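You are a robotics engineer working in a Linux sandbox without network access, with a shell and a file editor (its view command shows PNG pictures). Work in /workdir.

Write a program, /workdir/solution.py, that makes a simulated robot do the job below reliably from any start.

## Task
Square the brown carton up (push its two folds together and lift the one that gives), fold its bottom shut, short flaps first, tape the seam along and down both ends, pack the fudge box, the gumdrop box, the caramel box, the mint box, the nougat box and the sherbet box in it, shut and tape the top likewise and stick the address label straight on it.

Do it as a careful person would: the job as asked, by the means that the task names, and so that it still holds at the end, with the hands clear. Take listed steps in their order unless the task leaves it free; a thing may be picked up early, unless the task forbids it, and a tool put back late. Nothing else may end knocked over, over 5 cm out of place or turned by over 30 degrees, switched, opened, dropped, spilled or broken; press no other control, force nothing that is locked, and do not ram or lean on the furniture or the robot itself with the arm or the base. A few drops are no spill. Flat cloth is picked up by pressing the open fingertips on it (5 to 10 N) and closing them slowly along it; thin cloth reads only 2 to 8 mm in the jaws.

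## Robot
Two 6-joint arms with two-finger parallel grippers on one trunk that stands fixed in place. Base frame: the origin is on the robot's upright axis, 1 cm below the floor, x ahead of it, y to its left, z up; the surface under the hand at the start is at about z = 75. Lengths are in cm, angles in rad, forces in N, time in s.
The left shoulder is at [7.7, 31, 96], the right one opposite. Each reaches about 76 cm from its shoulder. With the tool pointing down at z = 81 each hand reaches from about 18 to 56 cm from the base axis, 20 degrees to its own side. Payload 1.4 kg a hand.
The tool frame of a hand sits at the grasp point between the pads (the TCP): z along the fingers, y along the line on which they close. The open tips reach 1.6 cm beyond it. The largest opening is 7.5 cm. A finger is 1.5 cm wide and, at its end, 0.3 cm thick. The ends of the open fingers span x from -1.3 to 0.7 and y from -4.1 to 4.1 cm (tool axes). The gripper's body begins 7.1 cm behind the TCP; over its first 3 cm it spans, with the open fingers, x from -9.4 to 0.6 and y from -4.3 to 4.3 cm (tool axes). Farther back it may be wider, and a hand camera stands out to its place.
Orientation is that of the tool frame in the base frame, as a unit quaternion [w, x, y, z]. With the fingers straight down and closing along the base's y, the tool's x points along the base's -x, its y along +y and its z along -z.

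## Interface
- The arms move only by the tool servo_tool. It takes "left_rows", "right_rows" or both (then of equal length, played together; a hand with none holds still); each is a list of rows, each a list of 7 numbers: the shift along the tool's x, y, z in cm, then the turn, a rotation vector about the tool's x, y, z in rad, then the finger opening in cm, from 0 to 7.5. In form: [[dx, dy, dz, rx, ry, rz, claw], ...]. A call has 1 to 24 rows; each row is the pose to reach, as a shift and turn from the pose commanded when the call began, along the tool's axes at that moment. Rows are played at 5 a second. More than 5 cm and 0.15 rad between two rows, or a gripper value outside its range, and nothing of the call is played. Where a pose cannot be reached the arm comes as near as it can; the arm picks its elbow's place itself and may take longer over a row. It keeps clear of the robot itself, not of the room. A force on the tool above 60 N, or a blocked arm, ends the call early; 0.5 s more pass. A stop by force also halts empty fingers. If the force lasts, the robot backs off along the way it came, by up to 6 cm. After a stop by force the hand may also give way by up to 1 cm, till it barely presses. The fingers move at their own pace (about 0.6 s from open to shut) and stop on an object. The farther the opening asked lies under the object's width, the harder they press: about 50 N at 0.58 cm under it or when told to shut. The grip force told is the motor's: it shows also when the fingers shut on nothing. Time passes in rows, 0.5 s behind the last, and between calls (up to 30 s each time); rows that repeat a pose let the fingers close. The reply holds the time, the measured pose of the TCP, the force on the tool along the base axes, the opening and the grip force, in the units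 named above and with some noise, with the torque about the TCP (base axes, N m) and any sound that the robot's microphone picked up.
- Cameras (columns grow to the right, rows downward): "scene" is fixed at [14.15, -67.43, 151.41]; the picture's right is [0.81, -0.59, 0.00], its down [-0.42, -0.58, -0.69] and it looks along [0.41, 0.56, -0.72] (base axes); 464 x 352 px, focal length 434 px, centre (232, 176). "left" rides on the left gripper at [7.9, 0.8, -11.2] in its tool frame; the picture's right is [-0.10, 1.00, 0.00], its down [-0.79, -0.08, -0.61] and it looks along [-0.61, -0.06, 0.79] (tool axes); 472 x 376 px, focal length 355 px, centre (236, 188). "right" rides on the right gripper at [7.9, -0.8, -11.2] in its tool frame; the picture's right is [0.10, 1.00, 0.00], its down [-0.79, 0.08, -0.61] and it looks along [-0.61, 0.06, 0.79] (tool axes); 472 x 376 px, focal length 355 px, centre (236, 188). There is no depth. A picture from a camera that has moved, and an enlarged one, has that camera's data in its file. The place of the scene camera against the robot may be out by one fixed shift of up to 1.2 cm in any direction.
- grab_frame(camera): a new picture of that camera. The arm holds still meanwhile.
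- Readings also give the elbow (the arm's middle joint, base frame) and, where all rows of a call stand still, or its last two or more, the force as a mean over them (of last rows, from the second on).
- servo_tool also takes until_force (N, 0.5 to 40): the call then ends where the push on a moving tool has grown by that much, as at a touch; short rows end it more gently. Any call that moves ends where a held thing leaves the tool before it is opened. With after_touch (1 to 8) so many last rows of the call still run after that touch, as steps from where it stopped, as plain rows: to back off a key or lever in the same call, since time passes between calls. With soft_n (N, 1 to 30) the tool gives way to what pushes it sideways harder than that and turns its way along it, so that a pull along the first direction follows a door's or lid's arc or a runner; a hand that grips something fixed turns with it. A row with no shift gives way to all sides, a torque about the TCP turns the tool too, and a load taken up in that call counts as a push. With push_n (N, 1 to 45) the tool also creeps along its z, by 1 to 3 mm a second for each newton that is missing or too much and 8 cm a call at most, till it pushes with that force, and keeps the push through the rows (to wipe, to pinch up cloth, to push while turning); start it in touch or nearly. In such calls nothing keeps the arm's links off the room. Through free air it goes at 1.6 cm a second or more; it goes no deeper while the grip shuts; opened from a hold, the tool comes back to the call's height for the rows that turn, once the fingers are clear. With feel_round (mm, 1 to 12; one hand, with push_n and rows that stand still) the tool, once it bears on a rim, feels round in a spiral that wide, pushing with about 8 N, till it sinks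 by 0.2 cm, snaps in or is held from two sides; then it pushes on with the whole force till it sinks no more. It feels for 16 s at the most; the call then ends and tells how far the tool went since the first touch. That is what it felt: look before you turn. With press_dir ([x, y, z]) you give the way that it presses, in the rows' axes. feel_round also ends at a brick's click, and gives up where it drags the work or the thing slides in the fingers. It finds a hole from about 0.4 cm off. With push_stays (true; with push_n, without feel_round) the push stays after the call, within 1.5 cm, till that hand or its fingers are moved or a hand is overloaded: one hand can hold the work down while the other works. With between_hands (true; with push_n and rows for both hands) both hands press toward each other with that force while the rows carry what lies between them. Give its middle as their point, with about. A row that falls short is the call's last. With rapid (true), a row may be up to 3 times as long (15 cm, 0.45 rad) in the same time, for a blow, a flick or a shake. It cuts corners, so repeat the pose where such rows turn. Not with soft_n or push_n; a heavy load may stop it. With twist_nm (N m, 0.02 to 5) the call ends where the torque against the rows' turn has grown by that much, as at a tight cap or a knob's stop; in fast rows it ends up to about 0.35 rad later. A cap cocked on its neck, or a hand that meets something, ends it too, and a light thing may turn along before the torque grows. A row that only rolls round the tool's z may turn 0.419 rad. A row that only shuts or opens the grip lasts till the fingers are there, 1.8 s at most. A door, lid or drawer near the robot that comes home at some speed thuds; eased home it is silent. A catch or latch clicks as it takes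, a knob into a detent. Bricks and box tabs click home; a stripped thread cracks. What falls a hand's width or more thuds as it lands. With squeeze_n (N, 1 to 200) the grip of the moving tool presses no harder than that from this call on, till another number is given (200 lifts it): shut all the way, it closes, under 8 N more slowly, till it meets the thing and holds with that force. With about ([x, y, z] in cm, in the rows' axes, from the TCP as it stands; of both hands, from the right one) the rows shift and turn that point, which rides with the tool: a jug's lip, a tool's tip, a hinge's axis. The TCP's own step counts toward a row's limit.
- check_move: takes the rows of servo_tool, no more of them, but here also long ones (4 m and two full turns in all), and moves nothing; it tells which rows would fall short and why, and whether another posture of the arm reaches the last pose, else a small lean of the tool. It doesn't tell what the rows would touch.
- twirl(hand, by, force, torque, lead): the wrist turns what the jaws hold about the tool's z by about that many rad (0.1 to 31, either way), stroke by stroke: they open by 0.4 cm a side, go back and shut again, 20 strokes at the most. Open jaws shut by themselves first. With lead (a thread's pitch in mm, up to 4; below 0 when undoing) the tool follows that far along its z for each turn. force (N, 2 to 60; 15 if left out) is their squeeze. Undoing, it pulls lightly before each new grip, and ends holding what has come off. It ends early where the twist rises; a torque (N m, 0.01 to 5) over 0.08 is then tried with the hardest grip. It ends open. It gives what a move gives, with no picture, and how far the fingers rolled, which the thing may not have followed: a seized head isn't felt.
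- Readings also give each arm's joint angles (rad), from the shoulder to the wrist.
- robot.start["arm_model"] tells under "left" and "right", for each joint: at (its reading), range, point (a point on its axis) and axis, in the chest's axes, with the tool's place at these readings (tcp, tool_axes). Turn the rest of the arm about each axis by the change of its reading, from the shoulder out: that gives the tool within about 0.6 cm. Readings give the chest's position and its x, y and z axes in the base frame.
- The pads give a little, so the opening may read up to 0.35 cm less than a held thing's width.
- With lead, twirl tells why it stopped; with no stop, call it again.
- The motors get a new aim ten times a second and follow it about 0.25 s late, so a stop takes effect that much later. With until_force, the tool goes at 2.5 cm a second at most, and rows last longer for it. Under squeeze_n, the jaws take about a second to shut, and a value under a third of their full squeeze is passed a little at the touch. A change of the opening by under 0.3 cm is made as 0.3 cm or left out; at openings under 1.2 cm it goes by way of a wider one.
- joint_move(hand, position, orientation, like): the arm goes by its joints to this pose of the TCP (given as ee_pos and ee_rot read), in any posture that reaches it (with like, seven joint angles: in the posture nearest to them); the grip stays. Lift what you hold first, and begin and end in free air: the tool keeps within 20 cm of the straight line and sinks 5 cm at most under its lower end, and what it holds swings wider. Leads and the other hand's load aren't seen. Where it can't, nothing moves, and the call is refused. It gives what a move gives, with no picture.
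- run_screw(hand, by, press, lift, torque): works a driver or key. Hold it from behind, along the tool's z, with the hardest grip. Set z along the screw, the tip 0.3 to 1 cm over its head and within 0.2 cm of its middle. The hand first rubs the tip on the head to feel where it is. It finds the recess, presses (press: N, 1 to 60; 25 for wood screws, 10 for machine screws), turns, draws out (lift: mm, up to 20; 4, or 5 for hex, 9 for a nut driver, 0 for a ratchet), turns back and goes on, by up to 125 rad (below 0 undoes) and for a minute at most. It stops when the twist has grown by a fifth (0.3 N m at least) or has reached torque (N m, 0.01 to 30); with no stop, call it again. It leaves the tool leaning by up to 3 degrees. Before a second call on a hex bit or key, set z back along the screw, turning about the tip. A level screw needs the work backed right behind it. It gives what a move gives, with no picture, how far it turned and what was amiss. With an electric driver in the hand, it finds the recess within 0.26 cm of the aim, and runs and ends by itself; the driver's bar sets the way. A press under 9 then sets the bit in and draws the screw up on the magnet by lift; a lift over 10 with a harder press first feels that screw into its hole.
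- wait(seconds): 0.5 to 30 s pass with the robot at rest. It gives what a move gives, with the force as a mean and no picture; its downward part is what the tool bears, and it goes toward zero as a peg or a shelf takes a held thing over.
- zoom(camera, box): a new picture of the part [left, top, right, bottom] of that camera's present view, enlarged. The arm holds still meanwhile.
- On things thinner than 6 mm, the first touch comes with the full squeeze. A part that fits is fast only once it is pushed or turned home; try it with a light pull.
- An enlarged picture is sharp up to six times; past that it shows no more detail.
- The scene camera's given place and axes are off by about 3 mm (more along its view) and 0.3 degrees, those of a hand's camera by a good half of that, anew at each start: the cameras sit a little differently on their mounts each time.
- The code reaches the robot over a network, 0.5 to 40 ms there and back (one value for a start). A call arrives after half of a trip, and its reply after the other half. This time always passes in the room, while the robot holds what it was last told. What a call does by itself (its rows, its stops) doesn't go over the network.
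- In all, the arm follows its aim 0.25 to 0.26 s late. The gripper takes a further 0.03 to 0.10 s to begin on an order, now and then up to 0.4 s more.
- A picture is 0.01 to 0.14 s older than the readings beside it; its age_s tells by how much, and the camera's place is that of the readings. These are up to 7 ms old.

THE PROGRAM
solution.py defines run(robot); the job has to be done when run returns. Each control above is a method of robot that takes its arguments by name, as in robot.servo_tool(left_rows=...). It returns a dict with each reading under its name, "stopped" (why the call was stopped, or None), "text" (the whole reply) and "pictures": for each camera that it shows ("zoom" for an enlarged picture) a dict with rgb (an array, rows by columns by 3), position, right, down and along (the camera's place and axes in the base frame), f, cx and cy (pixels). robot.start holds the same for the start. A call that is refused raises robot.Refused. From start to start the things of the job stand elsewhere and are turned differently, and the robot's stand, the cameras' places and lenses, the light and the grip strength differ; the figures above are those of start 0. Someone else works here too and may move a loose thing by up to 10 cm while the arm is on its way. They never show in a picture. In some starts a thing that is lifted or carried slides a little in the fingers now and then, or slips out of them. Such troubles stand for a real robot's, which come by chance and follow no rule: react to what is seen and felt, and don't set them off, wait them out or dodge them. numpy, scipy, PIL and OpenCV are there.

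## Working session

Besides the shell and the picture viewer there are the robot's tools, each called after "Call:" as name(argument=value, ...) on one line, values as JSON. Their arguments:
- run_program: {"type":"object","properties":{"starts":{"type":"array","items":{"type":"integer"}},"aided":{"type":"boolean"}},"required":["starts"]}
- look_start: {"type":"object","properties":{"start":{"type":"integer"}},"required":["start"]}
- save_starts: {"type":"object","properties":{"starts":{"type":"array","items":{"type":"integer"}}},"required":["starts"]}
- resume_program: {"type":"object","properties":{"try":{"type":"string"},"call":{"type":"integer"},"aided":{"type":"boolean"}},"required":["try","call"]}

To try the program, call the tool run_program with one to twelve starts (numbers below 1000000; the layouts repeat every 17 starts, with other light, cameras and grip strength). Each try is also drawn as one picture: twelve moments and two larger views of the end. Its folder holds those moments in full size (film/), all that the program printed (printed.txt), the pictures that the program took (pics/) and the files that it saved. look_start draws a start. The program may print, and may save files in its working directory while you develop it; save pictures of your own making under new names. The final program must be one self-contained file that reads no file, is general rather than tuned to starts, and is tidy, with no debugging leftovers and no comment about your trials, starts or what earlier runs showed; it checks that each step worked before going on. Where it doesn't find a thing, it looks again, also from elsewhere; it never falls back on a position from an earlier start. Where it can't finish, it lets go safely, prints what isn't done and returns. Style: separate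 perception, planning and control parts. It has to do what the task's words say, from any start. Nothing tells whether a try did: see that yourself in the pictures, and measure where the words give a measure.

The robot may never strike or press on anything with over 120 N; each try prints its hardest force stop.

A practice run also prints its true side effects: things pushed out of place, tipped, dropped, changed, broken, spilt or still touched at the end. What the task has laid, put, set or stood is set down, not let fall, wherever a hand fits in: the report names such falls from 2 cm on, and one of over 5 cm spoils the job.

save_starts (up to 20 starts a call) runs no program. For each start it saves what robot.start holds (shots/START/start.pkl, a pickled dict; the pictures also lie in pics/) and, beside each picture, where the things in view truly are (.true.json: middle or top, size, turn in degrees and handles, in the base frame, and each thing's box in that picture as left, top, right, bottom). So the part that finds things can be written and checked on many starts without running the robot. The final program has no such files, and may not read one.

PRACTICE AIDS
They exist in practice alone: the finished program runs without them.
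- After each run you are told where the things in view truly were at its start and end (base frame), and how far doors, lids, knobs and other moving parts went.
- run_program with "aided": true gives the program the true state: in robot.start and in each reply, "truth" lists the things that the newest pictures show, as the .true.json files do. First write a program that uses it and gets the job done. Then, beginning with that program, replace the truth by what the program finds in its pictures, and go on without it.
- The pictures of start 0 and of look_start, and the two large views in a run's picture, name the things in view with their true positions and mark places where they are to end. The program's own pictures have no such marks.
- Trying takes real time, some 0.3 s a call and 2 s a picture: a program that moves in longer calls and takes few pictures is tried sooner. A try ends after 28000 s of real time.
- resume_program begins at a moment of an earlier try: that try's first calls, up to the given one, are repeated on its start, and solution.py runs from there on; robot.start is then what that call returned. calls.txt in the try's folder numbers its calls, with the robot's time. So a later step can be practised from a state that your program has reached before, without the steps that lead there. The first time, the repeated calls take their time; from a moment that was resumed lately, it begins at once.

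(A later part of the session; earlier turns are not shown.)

```bash
cd /workdir && sed -n 420,780p src/j_job.py
```

```text
        states = standing_up(carton, goal, 30)
        _, first, *tools, clear = plan_pinch(hands.arm['left'], 'F', states, self.room(carton), 0.03)
        hands.travel('right', ASIDE['right'], self.room())
        hands.grip(left=6)
        bent, straight = (place_of(state.flap_frame('F') @ shift(z=carton.flap - 1.5)) for state in (states[0][1], carton))
        astride = pose(straight - bent) @ first
        hovers = pose(carton.way(*grid([0, 3, -3], [-5, -4, -3], 0))) @ astride
        hands.travel('left', hovers[np.minimum(hands.arm['left'].solve(hovers)[1], 0.05).argmax()], self.room())
        hands.move(left=[astride, first @ shift(y=2 * np.sign(first[2, 1]))], step=1)
        hands.gap['left'] = 2
        hands.move(left=first, step=0.7)
        hands.pinch('left')
        hands.move(left=tools, step=0.7, turn=0.05)
        self.place.carton = replace(carton.moved_to(goal.frame), lying=False)
        hands.unpinch('left', clear)

    def stand_bottom_up(self):
        self.shape(lambda carton: not carton.lying, lambda: self.tip_upright(self.spot), x=3, y=3, yaw=8, corner=6, F=8)

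    def stand_on_bottom(self):
        self.shape(lambda carton: not carton.lying, lambda: self.tip_upright(self.packing_spot), x=2, y=2, yaw=6, F=8, N=4)

    def roll_over(self):
        """A quarter turn between two fingertips."""
        hands, carton = self.hands, self.place.carton
        goal = plan_rolling_spot(self.place, self.spot)
        paths = {hand: plan_roll(hands.arm[hand], hand, carton, goal, self.room(carton)) for hand in HANDS}
        ways = unit(apply(paths['right'], FINGERTIP) - apply(paths['left'], FINGERTIP))
        hands.grip(left=0, right=0)
        self.give_way('left', paths['right'][:1])
        for hand in ('right', 'left'):
            hands.travel(hand, paths[hand][0], self.room())
        aims = {hand: [hands.pressing(hand, tool, -ROLLING_SQUEEZE * SIDE[hand] * way) for tool, way in zip(paths[hand], ways)]
                for hand in HANDS}
        hands.move(**{hand: [paths[hand][1], aims[hand][1]] for hand in HANDS}, step=0.7)
        hands.move(**{hand: aims[hand][2:-1] for hand in HANDS}, step=0.7)
        self.place.carton = replace(goal, corner=carton.corner)
        hands.move(**{hand: paths[hand][-2:] for hand in HANDS}, step=0.7)

    def lay_on_side(self):
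        self.shape(lambda carton: carton.lying, self.roll_over, x=3, y=3, yaw=6)


class Folder(Erector):
    """Folds the flaps of the standing carton's upper end."""
    CREASE = 50         # a fresh crease is too stiff for a push; pinched and bent this far, it gives
    CREASED = 15        # it then stays bent by more than this
    OVERBEND = 152      # from this far in, a flap springs back to about shut

    def plan_crease(self, hand, name, carton, room, angle=CREASE):
        """Take the flap where it is, bring the carton into the given state, bend the flap and ease it back."""
        states = folding(carton, name, angle)
        return plan_pinch(self.hands.arm[hand], name, [(np.eye(4), self.place.carton), *states, states[-2]], room)

    def crease(self, hand, name, carton=None, angle=CREASE):
        hands, carton = self.hands, carton or self.place.carton
        *tools, back, clear = self.take_flap(hand, self.plan_crease(hand, name, carton, self.room_for(hand, self.place.carton), angle))
        self.place.carton = replace(carton, **{name: sprung_back(angle)})
        hands.move(**{hand: [hands.pressing(hand, tool, -3 * UP) for tool in tools]}, step=1, turn=0.07)
        hands.wait(3)
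        hands.move(**{hand: back}, step=1)
        hands.unpinch(hand, clear)

    def flare(self, name, limit):
        """Bend a flap outward, unless its angle is under the limit."""
        self.shape(lambda carton: getattr(carton, name) < limit, lambda: self.crease('left', name, angle=1.5 * limit - 24), **{name: 6})

    def spread_flaps(self):
        """The left one makes room for the hand's camera."""
        for name, limit in (('N', 1), ('F', 1), ('L', -7)):
            self.flare(name, limit)

    def crease_short_flap(self, name, act):
        """A long flap that leans in would jam it. After a failure, one that seems upright is flared as well."""
        limits = iter((2, -4, -4))

        def attempt():
            limit = next(limits)
            self.flare('N', limit)
            self.flare('F', limit)
            act()

        self.shape(lambda carton: getattr(carton, name) > self.CREASED, attempt, **{name: 15})

    def crease_and_square(self):
        """The left hand holds a long flap, so that the right one can pull the walls square as it begins on its flap."""
        carton, arms = self.place.carton, self.hands.arm
        square = carton.opened_to(90)
        room = self.room(carton)
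        room = replace(room, balls=arms['right'].swept(self.plan_crease('right', 'R', square, room), PINCH_GAP))
        clear, = self.take_flap('left', plan_pinch(arms['left'], 'F', [(np.eye(4), carton)], room))
        self.crease('right', 'R', square)
        self.hands.unpinch('left', clear)

    def plan_push(self, hand, name, states, rooms, across):
        """The poses of a push on a short flap, and the aims that give it the force needed."""
        tools = plan_flap_push(self.hands.arm[hand], hand, name, states, rooms, across)
        return tools, np.array([self.hands.pressing(hand, tool, force * state.flap_frame(name)[:3, 1])
                                for tool, force, state in zip(tools, (0, 1, 3, 3, 3, 3, 3.5), states)])

    def push_short_flaps(self, left, right, across=0., last_room=None):
        """Both at once, so that the carton stays put; gives the aims of each hand, which stays at the last."""
        hands, carton = self.hands, self.place.carton
        angles = np.minimum(np.linspace(min(carton.L, carton.R, 70) + 18, left, 6)[:, None], (left, right))
        states, room = [carton] + [replace(carton, L=now[0], R=now[1]) for now in angles], self.room(carton)
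        tools, left_aims = self.plan_push('left', 'L', states, [room] * len(states), 0)
        rooms = [replace(room, balls=hands.arm['left'].swept(tool)) for tool in tools]
        if last_room:
            rooms[-1] = replace(last_room, balls=tuple(map(np.concatenate, zip(rooms[-1].balls, last_room.balls))))
        aims = {'left': left_aims, 'right': self.plan_push('right', 'R', states, rooms, across)[1]}
        hands.grip(left=0, right=0)
        self.give_way('left', aims['right'][:1])
        for hand in ('right', 'left'):
            hands.travel(hand, aims[hand][0], self.room())
        hands.move(**{hand: aims[hand][1:] for hand in HANDS}, step=1, turn=0.1)
        hands.wait(6)
        return aims

    def shut_short_flaps(self):
        aims = self.push_short_flaps(self.OVERBEND, self.OVERBEND)
        self.hands.move(**{hand: aims[hand][-2::-1] for hand in HANDS}, step=1.5)
        self.place.carton = replace(self.place.carton, corner=90, L=90, R=90)

    def fold_short_bottom_flaps(self):
        self.crease_short_flap('R', self.crease_and_square)
        self.crease_short_flap('L', lambda: self.crease('right', 'L'))
        self.shape(lambda carton: min(carton.L, carton.R) > 80, self.shut_short_flaps, L=12, R=12)

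    def shut_and_hold_short_flaps(self):
        """The boxes keep the right flap from being pushed far in, so the right hand stays on it."""
        hands, shut = self.hands, replace(self.place.carton, L=90, R=94)
        if hands.holding_down['right']:
            self.lift_off('right', hands.tool('right'), 11)
            self.place.carton = replace(self.place.carton, R=sprung_back(shut.R))
        arm, room = hands.arm['left'], self.room(self.place.carton)
        to_come = [*plan_pinch(arm, 'F', folding(shut, 'F', self.CREASE), room),
                   *plan_flap_press(arm, replace(shut, F=sprung_back(self.CREASE)), 'F', room)]
        aims = self.push_short_flaps(self.OVERBEND, shut.R, -3.8, replace(room, balls=arm.swept(to_come, PINCH_GAP)))
        hands.holding_down['right'] = True
        hands.move(left=aims['left'][-2::-1], step=1.5)
        self.place.carton = shut

    def fold_short_top_flaps(self):
        for name in 'RL':
            self.crease_short_flap(name, lambda: self.crease('right', name))
        self.shape(lambda carton: carton.L > 75 and self.hands.holding_down['right'], self.shut_and_hold_short_flaps, L=12)

    def fold_long_top_flaps(self):
        self.fold_long_flap('F', self.place.carton)
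        self.lift_off('right', self.hands.tool('right'), 11)
        self.fold_long_flap('N', self.packing_spot)

    def press_flap(self, name):
        """The fingertip grips, so it can press nearly plumb and does not push the carton away."""
        hands, carton = self.hands, self.place.carton
        hover, *tools, clear = plan_flap_press(hands.arm['left'], carton, name, self.room_for('left', carton))
        self.give_way('right', tools)
        hands.grip(left=0)
        hands.travel('left', hover, self.room())
        forces = vec(0, [0, 0.5, 2.5, 2.5, 1.5, 0.5], [0, 0, -5, -7, -8, -10]) @ carton.hinge(name)[:3, :3].T
        hands.move(left=[hands.pressing('left', tool, force) for tool, force in zip(tools, forces)], step=0.8)
        hands.wait(6)
        hands.move(left=[*tools[:-4:-1], clear], step=1.2)
        self.place.carton = replace(carton, **{name: sprung_back(90)})

    def crease_long_flap(self, name, spot):
        """As far as the hand can go; the pinch also sets the carton back on its spot."""
        for angle in range(78, self.CREASE, -4):
            with contextlib.suppress(NoWay):
                return self.crease('left', name, self.place.carton.moved_to(spot.frame), angle)
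        return self.crease('left', name, self.place.carton.moved_to(spot.frame))

    def fold_long_flap(self, name, spot):
        self.shape(lambda carton: getattr(carton, name) > self.CREASED, lambda: self.crease_long_flap(name, spot), **{name: 12})
        self.shape(lambda carton: getattr(carton, name) > 45, lambda: self.press_flap(name), **{name: 12})

    def fold_long_bottom_flaps(self):
        for name in 'FN':
            self.fold_long_flap(name, self.spot)


class Taper(GunHandler):
    """Runs one strip of tape up the right end, along the seam and down the left end."""

    def roller(self):
        """The roller's place in the carton's frame, with heights counted from the shut flaps."""
        carton = self.place.carton
        return apply(inverse(carton.frame) @ self.hands.tool('right') @ inverse(self.grasp), Gun.ROLLER) - carton.top * UP

    def roller_aim(self, along, up, dip, push=0., press=0.):
        carton = self.place.carton
        return self.bearing_gun(pose(carton.way(*self.trim)) @ gun_on_seam(carton, along, carton.top + up, dip),
                                carton.way(push, 0, -press))

    def roll(self, *stations):
        """Lead the roller through the stations, then learn how far it has strayed from the seam."""
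        self.hands.move(right=[self.roller_aim(*station) for station in stations], step=1, turn=0.08)
        self.trim[1] -= 0.5 * np.clip(self.roller()[1], -0.6, 0.6)

    def gun_room(self, stations):
        """The room for the left hand while the gun goes through the stations."""
        carton = self.place.carton
        tools = [self.roller_aim(*station[:count]) for station in stations for count in (3, 5)]
        return replace(self.room(carton), balls=self.hands.arm['right'].swept(tools, 2.2, self.hands.load['right']))

    def tape_first_half(self):
        hands, carton, radius = self.hands, self.place.carton, Gun.ROLLER_RADIUS
        wall = carton.end + radius
        hold = plan_seam_hold(hands.arm['left'], carton, self.gun_room([(wall, radius, FIRST_DIP), (2, radius, FIRST_DIP)]))
        self.hold_down(hold, 16, OPEN, 7)
        self.place.carton = carton = replace(carton, N=90, F=90)
        self.roll((wall + 2, -TAB, FIRST_DIP))
        self.roll((wall + 1, -TAB, FIRST_DIP))
        self.roll((wall, -TAB, FIRST_DIP), (wall, -TAB, FIRST_DIP, -5.5))
        self.roll((wall, 1 - TAB, FIRST_DIP, -5.5, -1), (wall, -0.5, FIRST_DIP, -5.5, -1))
        edge = self.roller()[0] - radius
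        self.roll((wall, -0.5, FIRST_DIP, -2.5, -1), (wall, radius, FIRST_DIP, -2.5, -1))
        for up, push in ((0.3, -3), (0.6, -3.3), (1, -3.6), (1.6, -4)):
            if self.roller()[0] > edge + 0.1:
                self.roll((wall, radius + up, FIRST_DIP, push, -1))
        if self.roller()[0] > edge + 0.3:
            raise Trouble('the roller does not get over the edge')
        along = min(self.roller()[0], edge - 0.4)
        self.roll((along, radius, FIRST_DIP, -0.7, 9))
        for along in np.linspace(along, 2, 3)[1:]:
            self.roll((along, radius, FIRST_DIP, -1, 9))
        self.lift_off('left', hold, 4)

    def tape_second_half(self):
        hands, carton, radius = self.hands, self.place.carton, Gun.ROLLER_RADIUS
        wall = carton.end + radius
        stations = [(along, radius, dip) for along, dip in np.linspace((2, FIRST_DIP), (0.6 - carton.end, LAST_DIP), 5)]
        room = self.gun_room(stations + [(-wall, -TAB, LAST_DIP)]).plus(carton.blocks())
        hold, = plan_touch(hands.arm['left'], [carton.frame @ shift(-8, 6.8, carton.top)], room, -18 * UP, least=-0.4)
        self.hold_down(hold, 18, 0, 4)
        for station in stations[1:]:
            self.roll((*station, -1, 9))
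        along, _, top = self.roller() - radius * UP
        self.roll((along, radius, LAST_DIP), (-wall - 0.5, radius, LAST_DIP))
        self.roll((-wall - 0.5, top - 1.7, LAST_DIP))
        self.roll((-wall, top - 1.7, LAST_DIP, 5.5, 0.5))
        self.roll((-wall, top + 1 - TAB, LAST_DIP + 1, 5.5, 1))
        self.roll((-wall, top - TAB, 55, 5.5, 0.5))
        self.roll((-wall, top - TAB, 55), (-wall - 3, top - TAB, 55))
        self.roll((-wall - 4, 7, 70))
        self.lift_off('left', hold, 4)

    def lay_strip(self):
        hands, self.trim = self.hands, np.zeros(3)
        hands.travel('left', ASIDE['left'], self.room())
        with self.carrying_gun(True, self.gun_rest):
            hands.travel('right', self.roller_aim(self.place.carton.end + 6, -TAB, FIRST_DIP), self.room(), step=3)
            self.tape_first_half()
            self.tape_second_half()
            hands.travel('left', ASIDE['left'], self.room())

    def tape(self):
        self.shape(lambda carton: min(carton.N, carton.F) > 80 and self.eyes.look_at_tape(), self.lay_strip, N=14, F=14)


class Labeller(Worker):
    """Sticks the label on the carton's top. Its glue takes only where it is pressed."""
    RUB = 7

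    def take_label(self, pick):
        hands, label = self.hands, self.place.label
        hands.grip(right=4)
        hands.travel('right', pose(label.way(-4.5, 0, 0)) @ pick, self.room())
        if not self.eyes.still_there('right', label, lambda view: like_paper(view, label)):
            raise Trouble('the label has been moved')
        hands.move(right=pick, step=1)
        hands.pinch('right')
        hands.move(right=peeling(label, pick, [2, 4, 6, 9.5]), step=0.6)

    def lay_label(self, goal, put):
        """Unroll it from its far end, again if it comes to lie askew; gives it as it lies, and the pinch."""
        hands, heights = self.hands, [8.5, 6.2, 5, 4, 3, 2, 1]
        self.give_way('left', [put])
        hands.travel('right', peeling(goal, put, heights[0] + 2), self.room().plus(self.place.carton.blocks(), spare=5), step=3)
        for tries_left in (2, 1, 0):
            hands.move(right=peeling(goal, put, heights), step=0.6)
            label = self.eyes.look_at_laid_label(replace(goal, bent=18))
            if label.is_near(goal, 1, 2.5) or not tries_left:
                return replace(label, bent=0), put
            hands.move(right=peeling(goal, put, heights[::-1]), step=0.6)
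            put = goal.frame @ inverse(label.frame) @ put

    def stick_label(self):
        hands = self.hands
        self.eyes.look_at_carton()
        self.eyes.look_at_label()
        goal, pick, put, pin = plan_labelling(hands.arm, self.place)
        self.take_label(pick)
        label, put = self.lay_label(goal, put)
        pin = fingertip_at(label.point(LABEL_PIN, 0, label.height), pin)
        self.hold_down(pin, 8, 0, 4)
        hands.gap['right'], hands.pinching['right'] = 1.4, False
        hands.move(right=pose(label.way([0, 0, 0, -2, -4, -4], 0, [1.3, 1.5, 1.5, 1.8, 2.5, 6])) @ put, step=0.5)
        self.lift_off('left', pin, 4)
        return label

    def rub_label_on(self, label):
        """Stroke it with the left fingertip, away from where it already sticks and from its middle line outward."""
        hands = self.hands
        self.clear_hands()
        label = self.eyes.look_at_laid_label(label)
        corners = label.face @ pose(rectangle(label.LENGTH + 1, label.WIDTH - 1))
        tool = plan_touch(hands.arm['left'], corners, self.room(), -self.RUB * UP, tip_glide)[0]
        hands.travel('left', fingertip_at(label.point(LABEL_PIN, 0, label.height + 4), tool), self.room())
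        for across in (0, 1.5, -1.5, 3, -3):
            tools = fingertip_at(label.point([5, 5, 5, -6, -6], [0, 0, across, across, across], label.height), tool)
            above = shift(z=1.8) @ tools
            hands.move(left=[above[0], *hands.pressing('left', tools, -self.RUB * UP), above[-1]], step=0.9)
        hands.draw_back('left', 4, UP)

    def label(self):
        label = self.persist(self.stick_label)
        self.persist(lambda: self.rub_label_on(label))
        if abs(wrap(self.eyes.look_at_laid_label(label).yaw - self.eyes.look_at_carton().yaw, 180)) > 6:
            raise Trouble('the label is askew')


class Job(Folder, Packer, Taper, Labeller):

    def steps(self):
        return [('look over the table', self.survey),
                ('lay the tape gun ready', self.ready_gun),
                ('make room for the carton', self.gather_boxes),
                ('square the carton up', self.square_up),
                ('stand it bottom up', self.stand_bottom_up),
                ('fold the short bottom flaps', self.fold_short_bottom_flaps),
                ('fold the long bottom flaps', self.fold_long_bottom_flaps),
                ('tape the bottom', self.tape),
                ('lay the carton on its side', self.lay_on_side),
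                ('stand it on its bottom', self.stand_on_bottom),
                ('spread the top flaps', self.spread_flaps),
                *((f'pack the {name} box', lambda name=name: self.pack(name)) for name in BOXES),
                ('fold the short top flaps', self.fold_short_top_flaps),
                ('fold the long top flaps', self.fold_long_top_flaps),
                ('tape the top', self.tape),
                ('stick the label on', self.label),
                ('put the tape gun back', self.return_gun),
                ('take the hands clear', self.clear_hands)]


def run(robot):
    job = Job(robot)
    steps = job.steps()
    for index, (_, step) in enumerate(steps):
        try:
            step()
        except Trouble as trouble:
            job.let_go()
            print(f'Stopped, as {trouble}. Not done: ' + '; '.join(what for what, _ in steps[index:]))
            return
    print('The carton is packed, taped and labelled.')
```

```bash
cd /workdir && cat src/g_plans.py
```

```text
# =============================================================================================
# Planning: where to work, and how to take hold of each thing
# =============================================================================================

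def from_above(tools, height):
    """Paths that come straight down to the tool poses."""
    return np.stack([shift(z=height) @ tools, tools], -3)


HANGING_GRASP = shift(10, 0, -0.8) @ rot_y(165) @ rot_z(180)      # the tool in the gun's frame, turned so that the gun can hang


def plan_gun_grasp(arm, room, *guns):
    """The plain grasp from above, pitched as little as reaches the gun at each of these places."""
    pitches = np.arange(5, 51, 5)
    grasps = shift(10, 0, -0.8) @ rot_y(180 - pitches)
    comfort = np.min([rate_paths(arm, from_above(gun.own_frame @ grasps, 11), room, OPEN) for gun in guns], 0)
    return grasps[best_of(comfort - 0.008 * pitches, 'take hold of the tape gun')]


def gun_load(grasp):
    return np.c_[apply(inverse(grasp), Gun.BALLS[:, :3]), Gun.BALLS[:, 3]]


def gun_on_seam(carton, along, up, dip):
    """The gun's pose with its roller at this place in the seam's plane; at a dip of 90 it hangs plumb."""
    return carton.frame @ shift(along, 0, up) @ rot_x(90) @ rot_z(-dip) @ pose(-Gun.ROLLER)


TAB = 5.7                           # how far the tape goes down each end
FIRST_DIP, LAST_DIP = 98, 46


def plan_work_spot(arms, place, upright):
    """Where the carton stands on the table and the gun can go along all of its seam.

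    The seam points just past the left shoulder, so that the left arm can reach along the gun's far side.
    """
    shoulder = place_of(arms['left'].base)
    x, y, past = grid(np.arange(40, 53, 1), np.arange(-20, 15, 1.5), [1, 3, 5, 8])
    yaw = bearing([x - shoulder[0], y - shoulder[1]]) + past
    spots = Carton(x, y, place.table, yaw, place.carton.scale, corner=90, L=-16 * upright, lying=False, other_end_shut=upright)
    wall, grasp = spots.end + Gun.ROLLER_RADIUS, HANGING_GRASP
    stations = ((wall + 4, -TAB, FIRST_DIP), (wall + 2, 3, FIRST_DIP), (0, 3, 75), (-wall, 3, LAST_DIP), (-wall, 1 - TAB, LAST_DIP + 1))
    paths = np.stack([gun_on_seam(spots, along, spots.top + up, dip) @ grasp for along, up, dip in stations], 1)
    room = room_of(place, place.carton, place.gun, *place.boxes.values())
    ground = spots.patch((-12.5, 12.5), (-9, 9))
    merit = (rate_paths(arms['right'], paths, room, 2.2, 0, gun_load(grasp)) - 0.02 * np.abs(past - 5)
             + 0.06 * np.minimum(place.inside_edges(ground).min(1), 1.5)
             + 0.04 * np.minimum(distance_to([place.label, place.board], ground).min(1), 8))
    merit -= 0.08 * np.maximum(norm((spots.place - shoulder)[:, :2]), 45) if upright else 0.004 * np.hypot(x - 42, y + 7)
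    return spots.moved_to(spots.frame[best_of(merit, 'tape the carton anywhere on the table')])


def plan_gun_rest(arm, place, spot):
    """Where the gun can lie out of the way, turned so that either grasp reaches it."""
    x, y, yaw = grid(np.arange(12, 42, 2), np.arange(-76, -44, 2), np.arange(0, 80, 6))
    guns = replace(place.gun, x=x, y=y, yaw=yaw)
    room = room_of(place, place.gun)
    comfort = np.minimum(*(rate_paths(arm, from_above(guns.own_frame @ grasp, 11), room, OPEN)
                           for grasp in (HANGING_GRASP, plan_gun_grasp(arm, room, place.gun))))
    ground = np.concatenate([guns.patch((0, 13), (-1, 1)), guns.patch((14, 31), (-4.5, 7.5))], 1)
    merit = (comfort + 0.1 * np.minimum(place.inside_edges(guns.patch((11, 27), (-2, 5))).min(1), 5)
             + 0.1 * np.minimum(distance_to(place.things(place.gun), ground).min(1), 4)
             + 0.015 * np.minimum(norm(ground - spot.point(14, 0, 0)).min(1), 22)
             - 0.004 * norm(guns.point(15, 0, 0) - place.gun.point(15, 0, 0)))
    return guns.moved_to(guns.frame[best_of(merit, 'lay the tape gun down within reach')])


def plan_squaring_spot(place, spot):
    """Where to slide the flat carton, with room at both folds for a finger."""
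    carton = place.carton
    x, y, yaw = grid(np.arange(38, 52, 1.5), np.arange(-22, 12, 2), np.arange(-100, -74, 5))
    ways = [replace(carton, x=carton.x + part * (x - carton.x), y=carton.y + part * (y - carton.y),
                    yaw=carton.yaw + part * (yaw - carton.yaw)) for part in (0.2, 0.5, 0.8, 1)]
    fixed, goals = [place.label, place.gun, place.board], ways[-1]
    space = [distance_to(fixed, way.patch((-21, 21), (-14, 14))).min(1) for way in ways]
    merit = (np.minimum(np.min(space, 0), 2) + np.minimum(space[-1], 4)
             + np.minimum(distance_to(fixed, goals.point(22, 0, 1.5)), 7)
             + np.minimum(place.inside_edges(goals.patch((-21, 4), (-14, 14))).min(1), 0)
             - 0.1 * np.hypot(x - spot.x + 1, y - spot.y) - 0.05 * np.abs(yaw + 87))
    return goals.moved_to(goals.frame[merit.argmax()])


def plan_rolling_spot(place, spot):
    """Where the carton comes to lie when it has been drawn back and rolled away from the robot."""
    x, y, yaw = grid(np.arange(38, 56), np.arange(-10, 11, 2), np.arange(-85, -29, 5))
    goals = replace(spot, x=x, y=y, yaw=yaw, lying=True, other_end_shut=True)
    ground = goals.patch((-12.5, 12.5), (-26, 9.5))
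    space = np.min([distance_to([place.label, place.board], ground).min(1), PEDESTAL.distance(ground + 9 * UP).min(1),
                    place.inside_edges(goals.patch((-11, 11), (-9.5, -9))).min(1)], 0)
    merit = np.minimum(space, 2.5) - 0.03 * np.abs(yaw - spot.yaw + 18) - 0.1 * np.hypot(x - spot.x - 2, y - spot.y - 7)
    return goals.moved_to(goals.frame[merit.argmax()])


def fold_touch(carton, hand, pitch, corner=0., up=0., out=0.):
    """A fingertip at the lying carton's left fold, or at its right one as that swings up to `corner`."""
    half = (carton.length + carton.width * cos(carton.corner)) / 2
    along = -half - CARD - out if hand == 'left' else carton.length - half + carton.width * cos(corner) + 2 * CARD + out
    height = up + (hand == 'right') * carton.width * sin(corner)
    lean = np.maximum(28, 0.75 * (corner - 40)) if hand == 'left' else 15 + np.clip(0.1 * (corner - 20), 0, 7)
    return fingertip_at(carton.point(along, 0, height), carton.frame @ rot_y(-lean) @ rot_z(90) @ rot_y(180 - pitch))


def fold_clasp(carton, hand, pitch, up=0., out=0.):
    """The open hand with its outer finger's pad at a fold of the flat carton, and the other finger above it."""
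    side = SIDE[hand]
    outer = carton.frame @ shift(side * ((carton.length + carton.width) / 2 + CARD + out), 0, up) @ rot_y(side * 20)
    return outer @ shift(-side * OPEN / 2) @ rot_z(90) @ rot_y(180 - pitch) @ pose(-FINGERTIP)


STRADDLE_GAP = 5.2


def fold_straddle(carton, pitch, corner, up, gap, out=0.):
    """The open fingers astride the raised right fold, with the inner one's tip over the upper wall.

    At the straddling gap the outer one's tip is at the right wall.
    """
    lean, slope = 38, np.clip(corner, 52, 104)
    fold = carton.length / 2 + carton.width * (cos(corner) - cos(carton.corner) / 2) + CARD
    along = fold - (STRADDLE_GAP * sin(lean) - up) * cos(slope) / sin(slope) - STRADDLE_GAP * cos(lean)
    inner = carton.frame @ shift(along + out, 0, carton.width * sin(corner) + 2 * CARD + up)
    return inner @ rot_y(lean - 20 * ramp(corner, 104, 136)) @ shift(gap / 2) @ rot_z(90) @ rot_y(180 - pitch) @ pose(-FINGERTIP)


def plan_fold_pitch(arm, poses, room, gap, liked=15):
    """The forward pitch at which a hand keeps its fold within reach; `poses` gives its poses for a pitch."""
    pitches = np.arange(-25, 51, 5)
    comfort = rate_paths(arm, np.stack(poses(pitches), 1), room, gap)
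    return pitches[best_of(comfort - 0.003 * np.abs(pitches - liked), 'reach the carton\'s fold')]


def flap_pinch(carton, name, along, slant, flip, depth, angle=None):
    """The tool with its pads on both faces of a flap, the fingers slanting along its crease."""
    return carton.flap_frame(name, angle) @ shift(along, 0, carton.flap - depth) @ rot_y(180 - slant) @ rot_z(flip)


PINCH_GAP = 4.5


def plan_pinch(arm, name, states, room, middling=0.004):
    """Poses of a pinch that holds a flap through states of the carton; the first and last are clear of it.

    A state is a pair: a motion of the whole carton, and the carton that it is applied to.
    """
    half = states[0][1].span(name) / 2 - 2.5
    along, slant, flip, depth = grid(np.linspace(-half, half, 9), np.arange(-80, 81, 8), [0, 180], [1.2, 2.2])
    pinches = [motion @ flap_pinch(carton, name, along, slant, flip, depth) for motion, carton in states]
    rooms = []
    for motion, carton in states:
        blocks = [Block(motion @ block.frame, block.half) for block in carton.blocks()]
        flap = blocks.pop(4 + FLAPS.index(name))
        rooms.append(room.plus(blocks, [flap]))
    comfort, ends = rate_paths(arm, np.stack(pinches, 1), rooms, 0, 0), []
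    for end in (0, -1):
        (motion, carton), flap = states[end], rooms[end].grasped[-1]
        below = (pinches[end][:, :3, :3] @ FINGER_BALLS[:, :3].T).swapaxes(1, 2) @ -flap.frame[:3, 2] + FINGER_BALLS[:, 3]
        ends.append(motion @ flap_pinch(carton, name, along, slant, flip, -1.2 - below.max(1)))
        comfort = np.minimum(comfort, rate_paths(arm, np.stack([ends[-1], pinches[end]], 1), rooms[end], PINCH_GAP, 0) + 0.05)
    best = best_of(comfort - middling * np.abs(along) - 0.001 * np.abs(slant) + 0.06 * depth, 'pinch the flap')
    return np.array([tools[best] for tools in (ends[0], *pinches, ends[1])])


def folding(carton, name, angle):
    """States of the carton while one flap is folded to the angle."""
    return [(np.eye(4), replace(carton, **{name: now})) for now in np.linspace(getattr(carton, name), angle, 5)]


def standing_up(lying, goal, bend):
    """States of a lying carton that is lifted by its upper flap, set on an edge, and tipped upright at the goal."""
    upright, half_width = replace(lying, lying=False), lying.width / 2 + CARD
    first = lying.frame @ shift(y=lying.flap / 2 - lying.rim / 2)
    last = goal.frame @ shift(y=-half_width)
    states = [(np.eye(4), replace(lying, F=-bend))]
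    for tilt, part, lift in ((75, 0, 1), (60, 0.15, 2.5), (50, 0.6, 2.5), (43, 1, 2), (43, 1, -0.2), (30, 1, -0.2),
                             (15, 1, -0.1), (0, 1, 0)):
        tipped = rot_x(tilt) @ shift(y=half_width)
        swing = min(0, apply(tipped, [0, half_width, lying.rim])[1])
        motion = blend(first, last, part) @ shift(0, -swing, lift) @ tipped
        states.append((motion @ inverse(upright.frame), replace(upright, F=-bend * tilt / 90)))
    return states


ROLLING_SQUEEZE = 8


def plan_roll(arm, hand, carton, goal, room):
    """Poses of the fingertip on this hand's end wall; the first and last are clear of it.

    The carton is tilted onto its far edge, drawn back, and laid over that edge at the goal. The left
    fingertip grips and turns with it until it is past its balance; the right one is a smooth pivot.
    """
    first, last = carton.frame @ shift(y=carton.width / 2 + CARD), goal.frame @ shift(y=-carton.top / 2)
    most, quality = (60, tip_grip) if hand == 'left' else (0, tip_glide)
    frames, rooms = [], []
    for tilt, part, out in [(0, 0, 3), (0, 0, 0), (10, 0, 0), *((tilt, 1, 0) for tilt in (10, 28, 44, 60, 75, 90)), (90, 1, 3)]:
        motion = blend(first, last, part) @ shift(z=-0.6 * (tilt > 10)) @ rot_x(-tilt) @ inverse(first)
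        frames.append(motion @ carton.frame @ shift(SIDE[hand] * (carton.end + out), -4, 14) @ rot_x(max(0, tilt - most)))
        rooms.append(room.plus(Block(motion @ block.frame, block.half) for block in carton.blocks()))
    return plan_touch(arm, frames, rooms, -SIDE[hand] * ROLLING_SQUEEZE * X, quality)


def box_grasps(box, along, pitch, flip, roll=0, skew=0):
    """Tool poses in the box's frame, with the fingertips just over the table and the pads about `along` the box."""
    up = max(0.2, box.size[2] - 3.2) + 0.9 * np.abs(sin(pitch)) + 4 * np.abs(sin(roll))
    tip = shift(along, 0, up) @ rot_z(flip + skew) @ shift(-1.2 * sin(pitch)) @ rot_x(roll) @ rot_y(180 + pitch)
    return tip @ pose(-FINGERTIP)


def box_load(box, in_tool):
    """Balls that cover a box whose frame has this pose in the tool's."""
    radius = box.size[2] / 2
    return np.c_[apply(in_tool, rectangle(*np.abs(box.size[:2] - 2 * radius)) + radius * UP), np.full(4, radius + 0.3)]


def rate_picks(arm, box, room, neat):
    """The grasps that can be had: their values, the pose that gets each, and its comfort.

    The hand may come askew, as the closing fingers turn the box straight; for a neat grasp, only a little.
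    """
    along, pitch, flip = grid(np.linspace(-1, 1, 7) * (box.size[0] / 2 - 1.5), np.arange(-78, 79, 6), [0, 180])
    roll, skew = grid([0], [0, -8, 8]) if neat else grid([0, -10, 10], [0, -8, 8, -16, 16])
    picks = box.frame @ box_grasps(box, along[:, None], pitch[:, None], flip[:, None], roll, skew)
    comfort = rate_paths(arm, from_above(picks.reshape(-1, 4, 4), 5), room.plus(grasped=box.blocks()), OPEN, 0)
    comfort = comfort.reshape(picks.shape[:2]) - 0.012 * np.abs(roll) - 0.0003 * skew ** 2
    comfort[np.abs(along)[:, None] + 2.5 * np.abs(sin(skew)) > box.size[0] / 2 - 1.3] = -np.inf
    usable = np.flatnonzero(np.isfinite(comfort).any(1))
    return (np.array([along, pitch, flip])[:, usable], picks[usable, comfort[usable].argmax(1)],
            (comfort.max(1) - 0.03 * along ** 2 - 0.001 * np.abs(pitch))[usable])


def plan_transfer(arm, box, goals, merits, room, goal_room, release, neat):
    """The index of the best goal frame, and the poses at which to take the box and to set it down there."""
    grasps, picks, comfort = rate_picks(arm, box, room, neat)
    if not neat:
        comfort[comfort < -0.05] = -np.inf
    puts = goals[:, None] @ box_grasps(box, *grasps)
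    ease = rate_paths(arm, from_above(puts.reshape(-1, 4, 4), 5), goal_room, release, 0).reshape(puts.shape[:2])
    goal, grasp = np.unravel_index(best_of(ease + merits[:, None] + comfort, 'move the box'), ease.shape)
    return goal, picks[grasp], puts[goal, grasp]


def busy_ground(*areas):
    """Points that cover the areas, each given as a carton and limits in its frame."""
    return np.vstack([carton.patch(along, across) for carton, along, across in areas])


def free_spots(arm, box, place, busy, room):
    """Frames that are clear of the busy ground, and where the hand can take the box again in this room; with their merits.

    Best are those that allow the pitches needed for packing, and then the outermost, as they leave space for more boxes.
    """
    x, y, turn = grid(np.arange(20, 66, 1.5), np.arange(14, 66, 1.5), np.arange(-90, 90, 22.5))
    boxes = replace(box, x=x, y=y, table=place.table, yaw=bearing([x - 6, y - 30]) + turn)
    space = distance_to(place.things(box), boxes.patch((-4, 4), (-4, 4), 4)).min(1)
    apart, inside, reach = cdist(boxes.place, busy).min(1) - 4.5, place.inside_edges(boxes.place), np.hypot(x - 6, y - 30)
    merit = (0.08 * np.minimum(space, 2) + 0.005 * np.minimum(apart, 22) + 0.03 * np.minimum(inside, 5)
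             - 0.015 * np.abs(reach - np.clip(reach, 27, 47)) - 0.4 * sin(turn) ** 2)
    free = np.flatnonzero((space > 0.7) & (apart > 0) & (inside > 3.5))
    picks = boxes.frame[free, None] @ box_grasps(box, 0, *grid([-18, -36, 6, -48], [0, 180]))
    possible = rate_paths(arm, from_above(picks.reshape(-1, 4, 4), 5), room, OPEN, 0).reshape(-1, 4, 2).max(2) > 0.1
    merit[free] += 0.2 * possible[:, :2].sum(1)
    free = free[possible.any(1)]
    best = free[np.argsort(-merit[free])[:200:1 + (len(free) > 100)]]
    return np.concatenate([boxes.frame[best], boxes.frame[best] @ rot_z(180)]), np.tile(merit[best], 2)


def handover_spots(box, carton):
    """Frames on the flat carton where the left hand can take the box over, and the merit of each."""
    along, across, turn = grid([-15, -10, -5], [-5, 0, 5], np.arange(-180, 180, 22.5))
    x, y, top = carton.point(along, across, 3 * CARD).T
    boxes = replace(box, x=x, y=y, table=top, yaw=bearing([x - 6, y - 30]) + turn)
    return boxes.frame, -0.3 * sin(turn) ** 2 - 0.01 * np.hypot(x - 6, y - 30)


def plan_drag(arm, box, place):
    """Where to draw a box that is far or lies crosswise, and the poses of the fingertip; the first and last are above it.

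    The fingertip grips near one end, so the box swings in behind it.
    """
    heading, far, end, side = grid(np.arange(-45, 46, 15), [5, 8], [-1, 1], [-1, 0, 1])
    toward = bearing([6 - box.x, 30 - box.y]) + heading
    first = box.point(end * (box.size[0] / 2 - 1.4), side * (box.size[1] / 2 - 1.3), box.size[2])
    last = first + far[:, None] * vec(cos(toward), sin(toward), 0)
    trail = 0.4 * wrap(box.yaw + 90 * (1 - end) - toward, 360)
    x, y, _ = (last - (box.size[0] / 2 - 1.4) * vec(cos(toward + trail), sin(toward + trail), 0)).T
    goals = replace(box, x=x, y=y, yaw=toward + trail)
    space = distance_to(place.things(box), goals.patch((-4, 4), (-3.5, 3.5))).min(1)
    merit = far * cos(heading) + 4 * np.minimum(space, 2) - 0.1 * np.abs(heading + trail) - 0.05 * np.abs(trail) - 2 * np.abs(side)
    pitch, roll = grid(np.arange(18, 63, 4), [0, -45, 45, -70, 70, -90, 90])
    attitudes = rot_z(bearing(box.place - place_of(arm.base))) @ rot_y(180 - pitch) @ rot_z(roll)
    grip = tip_grip(attitudes, -UP)
    attitudes, grip = attitudes[grip > 0.02, None], grip[grip > 0.02, None]
    paths = np.stack([fingertip_at(stop, attitudes) for stop in (first + 3 * UP, first, last, last + 3 * UP)], 2).reshape(-1, 4, 4, 4)
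    comfort = rate_paths(arm, paths, room_of(place, box), 0, 4).reshape(len(grip), -1) + np.minimum(grip, 0.12)
    best = best_of(20 * comfort + np.where(space > 0, merit, -np.inf), 'draw the box nearer')
    return box.moved_to(goals.frame[best % len(merit)]), paths[best]


def plan_nudge(arm, box, place):
    """Where to push a box that is too far away, and the poses of the fingertip; the first and last are above it."""
    heading, far = grid(np.arange(-80, 81, 10), [4, 7])
    toward = bearing([6 - box.x, 30 - box.y]) + heading
    ways = vec(cos(toward), sin(toward), 0)
    along, across = np.abs(cos(toward - box.yaw)), np.abs(sin(toward - box.yaw))
    behind = 0.5 + 0.5 / np.maximum(along / box.size[0], across / box.size[1])
    goals = replace(box, x=box.x + far * ways[:, 0], y=box.y + far * ways[:, 1])
    space = distance_to(place.things(box), goals.patch((-4, 4), (-3, 3))).min(1)
    merit = far * cos(heading) + 4 * np.minimum(space, 2) + 12 * np.where(along > 0.9, along, across)
    rooms = [room_of(place)] * 2 + [room_of(place, box)] * 3
    for index in np.argsort(-merit)[:14]:
        frames = [pose(box.place + (ahead - behind[index]) * ways[index] + up * UP)
                  for ahead, up in ((-2, 6), (-2, 1), (far[index], 1), (far[index] - 1.5, 1), (far[index] - 1.5, 6))]
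        with contextlib.suppress(NoWay):
            return box.moved_to(goals.frame[index]), plan_touch(arm, frames, rooms, -0.1 * UP, least=-0.45)
    raise NoWay('there is no way to push the box nearer')


def plan_flap_push(arm, hand, name, states, rooms, across=0.):
    """Poses in which a shut fingertip hovers before a short flap, and then has it in each later state of the carton."""
    frames = [states[0].flap_frame(name, getattr(states[0], name) - 22)] + [state.flap_frame(name) for state in states[1:]]
    points = [apply(frame, [0, -0.35, 6.6]) + states[0].way(0, across, 0) for frame in frames]
    return plan_stroke(arm, points, [room.plus(state.blocks()) for room, state in zip(rooms, states)],
                       states[0].way(-0.5 * SIDE[hand], 0, -1))


def plan_flap_press(arm, carton, name, room):
    """Poses in which a gripping fingertip takes a creased flap down; the first and last are clear of it."""
    now = getattr(carton, name)
    stations = [(now - 12, 11), (now - 13, 7.3), *np.linspace((now - 3, 7), (90, 6.6), 5), (45, 11)]
    points = np.array([apply(carton.flap_frame(name, angle), [0, -CARD / 2, out]) for angle, out in stations])
    grip = np.minimum(*(tip_grip(ATTITUDES, carton.flap_frame(name, angle)[:3, 1]) for angle in (now, 80)))
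    index, along = grid(np.flatnonzero(grip > 0.03), [0, -3, -6, -8.5])
    paths = fingertip_at(points + carton.way(along, 0, 0)[:, None], ATTITUDES[index, None])
    comfort = rate_paths(arm, paths, room.plus(carton.blocks(name + 'LR')), 0, 4)
    plumb = -ATTITUDES[index, 2, 2]
    return paths[best_of(comfort + np.minimum(grip[index], 0.2) + 0.5 * plumb + 0.02 * along, 'press the flap down')]


def plan_seam_hold(arm, carton, room):
    """The open fingers with one tip on each shut long flap, near the left end."""
    along, pitch, skew, flip = grid([-6, -7.5, -9], np.arange(0, 51, 5), [0, -10, 10, -20, 20], [0, 180])
    tools = fingertip_at(carton.point(along, 0, carton.top), carton.frame @ rot_z(skew) @ rot_y(180 - pitch) @ rot_z(flip))
    comfort = rate_paths(arm, from_above(tools, 7), room, OPEN)
    return tools[best_of(comfort - 0.003 * np.abs(pitch - 25) - 0.004 * np.abs(skew), 'hold the flaps down')]


def packing_place(carton, box):
    """The next box as it is to lie, in the carton's frame.

    The right end takes two stacks of two, and the two lowest boxes go before them. The left end stays
    empty, so that its flap can be pushed far in.
    """
    count, (length, width, _) = len(carton.contents), box.size
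    side = (1, -1, -1, 1, 1, -1)[count]
    right_end = carton.length / 2 - 0.5
    if count in (1, 3):
        right_end -= carton.contents[0].size[0] + (1.5 if side > 0 else 0.9)
    packed = replace(box, x=right_end - length / 2, y=side * (width / 2 + 0.6), table=2 * CARD, yaw=0)
    if count < 4:
        return packed
    under = carton.contents[1 - side]
    return replace(packed, x=packed.x - 0.4, y=under.y, table=under.table + under.size[2])


def plan_entry(arm, carton, put, drop, room, gap):
    """Poses that lead from above the open flaps down to `drop` over the pose at which a box is set down."""
    local = inverse(carton.frame) @ shift(z=drop) @ put
    along, across, pitch = grid(np.arange(-1, 5) - local[0, 3], [0.5, 0.8], np.arange(-15, 41, 5))
    rise = carton.rim + carton.flap + 4.5 - local[2, 3]
    paths = np.stack([carton.frame @ pose(place_of(local) + part * vec(along, -across * local[1, 3], rise))
                      @ rot_y(-pitch * part ** 2) @ pose(axes=local[:3, :3]) for part in np.linspace(1, 0, 7)], 1)
    comfort = rate_paths(arm, paths, room, gap, 0) + rate_paths(arm, paths[:, :-2], room, 0)
    return paths[best_of(comfort - 0.002 * np.abs(pitch), 'get into the carton')]


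LABEL_FREE = 9.5        # how much of the label sticks out of the fingers
LABEL_PIN = 4.4         # from its middle to where it is pressed on first


def label_pinch(face, tilt, slant, flip):
    """The tool with a label's end between its pads, bent up by the tilt."""
    tip = fingertip_at(vec(0, -1.6 * sin(slant), 0), rot_z(slant) @ rot_y(90) @ rot_z(90 + flip))
    return face @ shift(Label.LENGTH / 2 - LABEL_FREE) @ rot_y(tilt) @ tip


def peeling(label, pinch, heights):
    """The pinch at these heights over a label, whose far end stays in place until it hangs free."""
    ahead = LABEL_FREE - np.sqrt(LABEL_FREE ** 2 - np.minimum(heights, 0.65 * LABEL_FREE) ** 2)
    return pose(label.way(ahead, 0, heights)) @ pinch


def plan_labelling(arms, place):
    """The label as it is to lie beside the seam, the right hand's pinch at the feeder and there, and the left one's pin."""
    label, carton = place.label, place.carton
    tilt, slant, flip, turn, half = grid([20, 25, 30, 35], np.arange(-60, 61, 7.5), [0, 180], [0, 180], [-1, 1])
    x, y, _ = carton.point(0, half * 0.24 * carton.width, 0).T
    goals = Label(x, y, place.table, carton.yaw + turn, height=carton.top)
    picks, puts = label_pinch(label.face, tilt, slant, flip), label_pinch(goals.face, tilt, slant, flip)
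    paths = [np.stack([pose(lying.way(along, 0, up)) @ pinch for along, up in ((-4.5, 0), (0, 0), (2, 8), (-4, 5))], 1)
             for lying, pinch in ((label, picks), (goals, shift(z=0.8) @ puts))]
    rooms = room_of(place, label).plus(label.blocks()[:1]), room_of(place)
    comfort = np.minimum(*(rate_paths(arms['right'], path, room, 0) for path, room in zip(paths, rooms)))
    merit = np.minimum(comfort, 0.15) - 0.006 * tilt - 0.002 * np.abs(slant)
    while True:
        best = best_of(merit, 'bring the label onto the carton')
        room = replace(room_of(place), balls=arms['right'].swept(paths[1][best, :2], 2))
        with contextlib.suppress(NoWay):
            pin, = plan_touch(arms['left'], [goals.face[best] @ shift(LABEL_PIN)], room, -8 * UP)
            return goals.moved_to(goals.frame[best]), picks[best], puts[best], pin
        merit[best] = -np.inf
```

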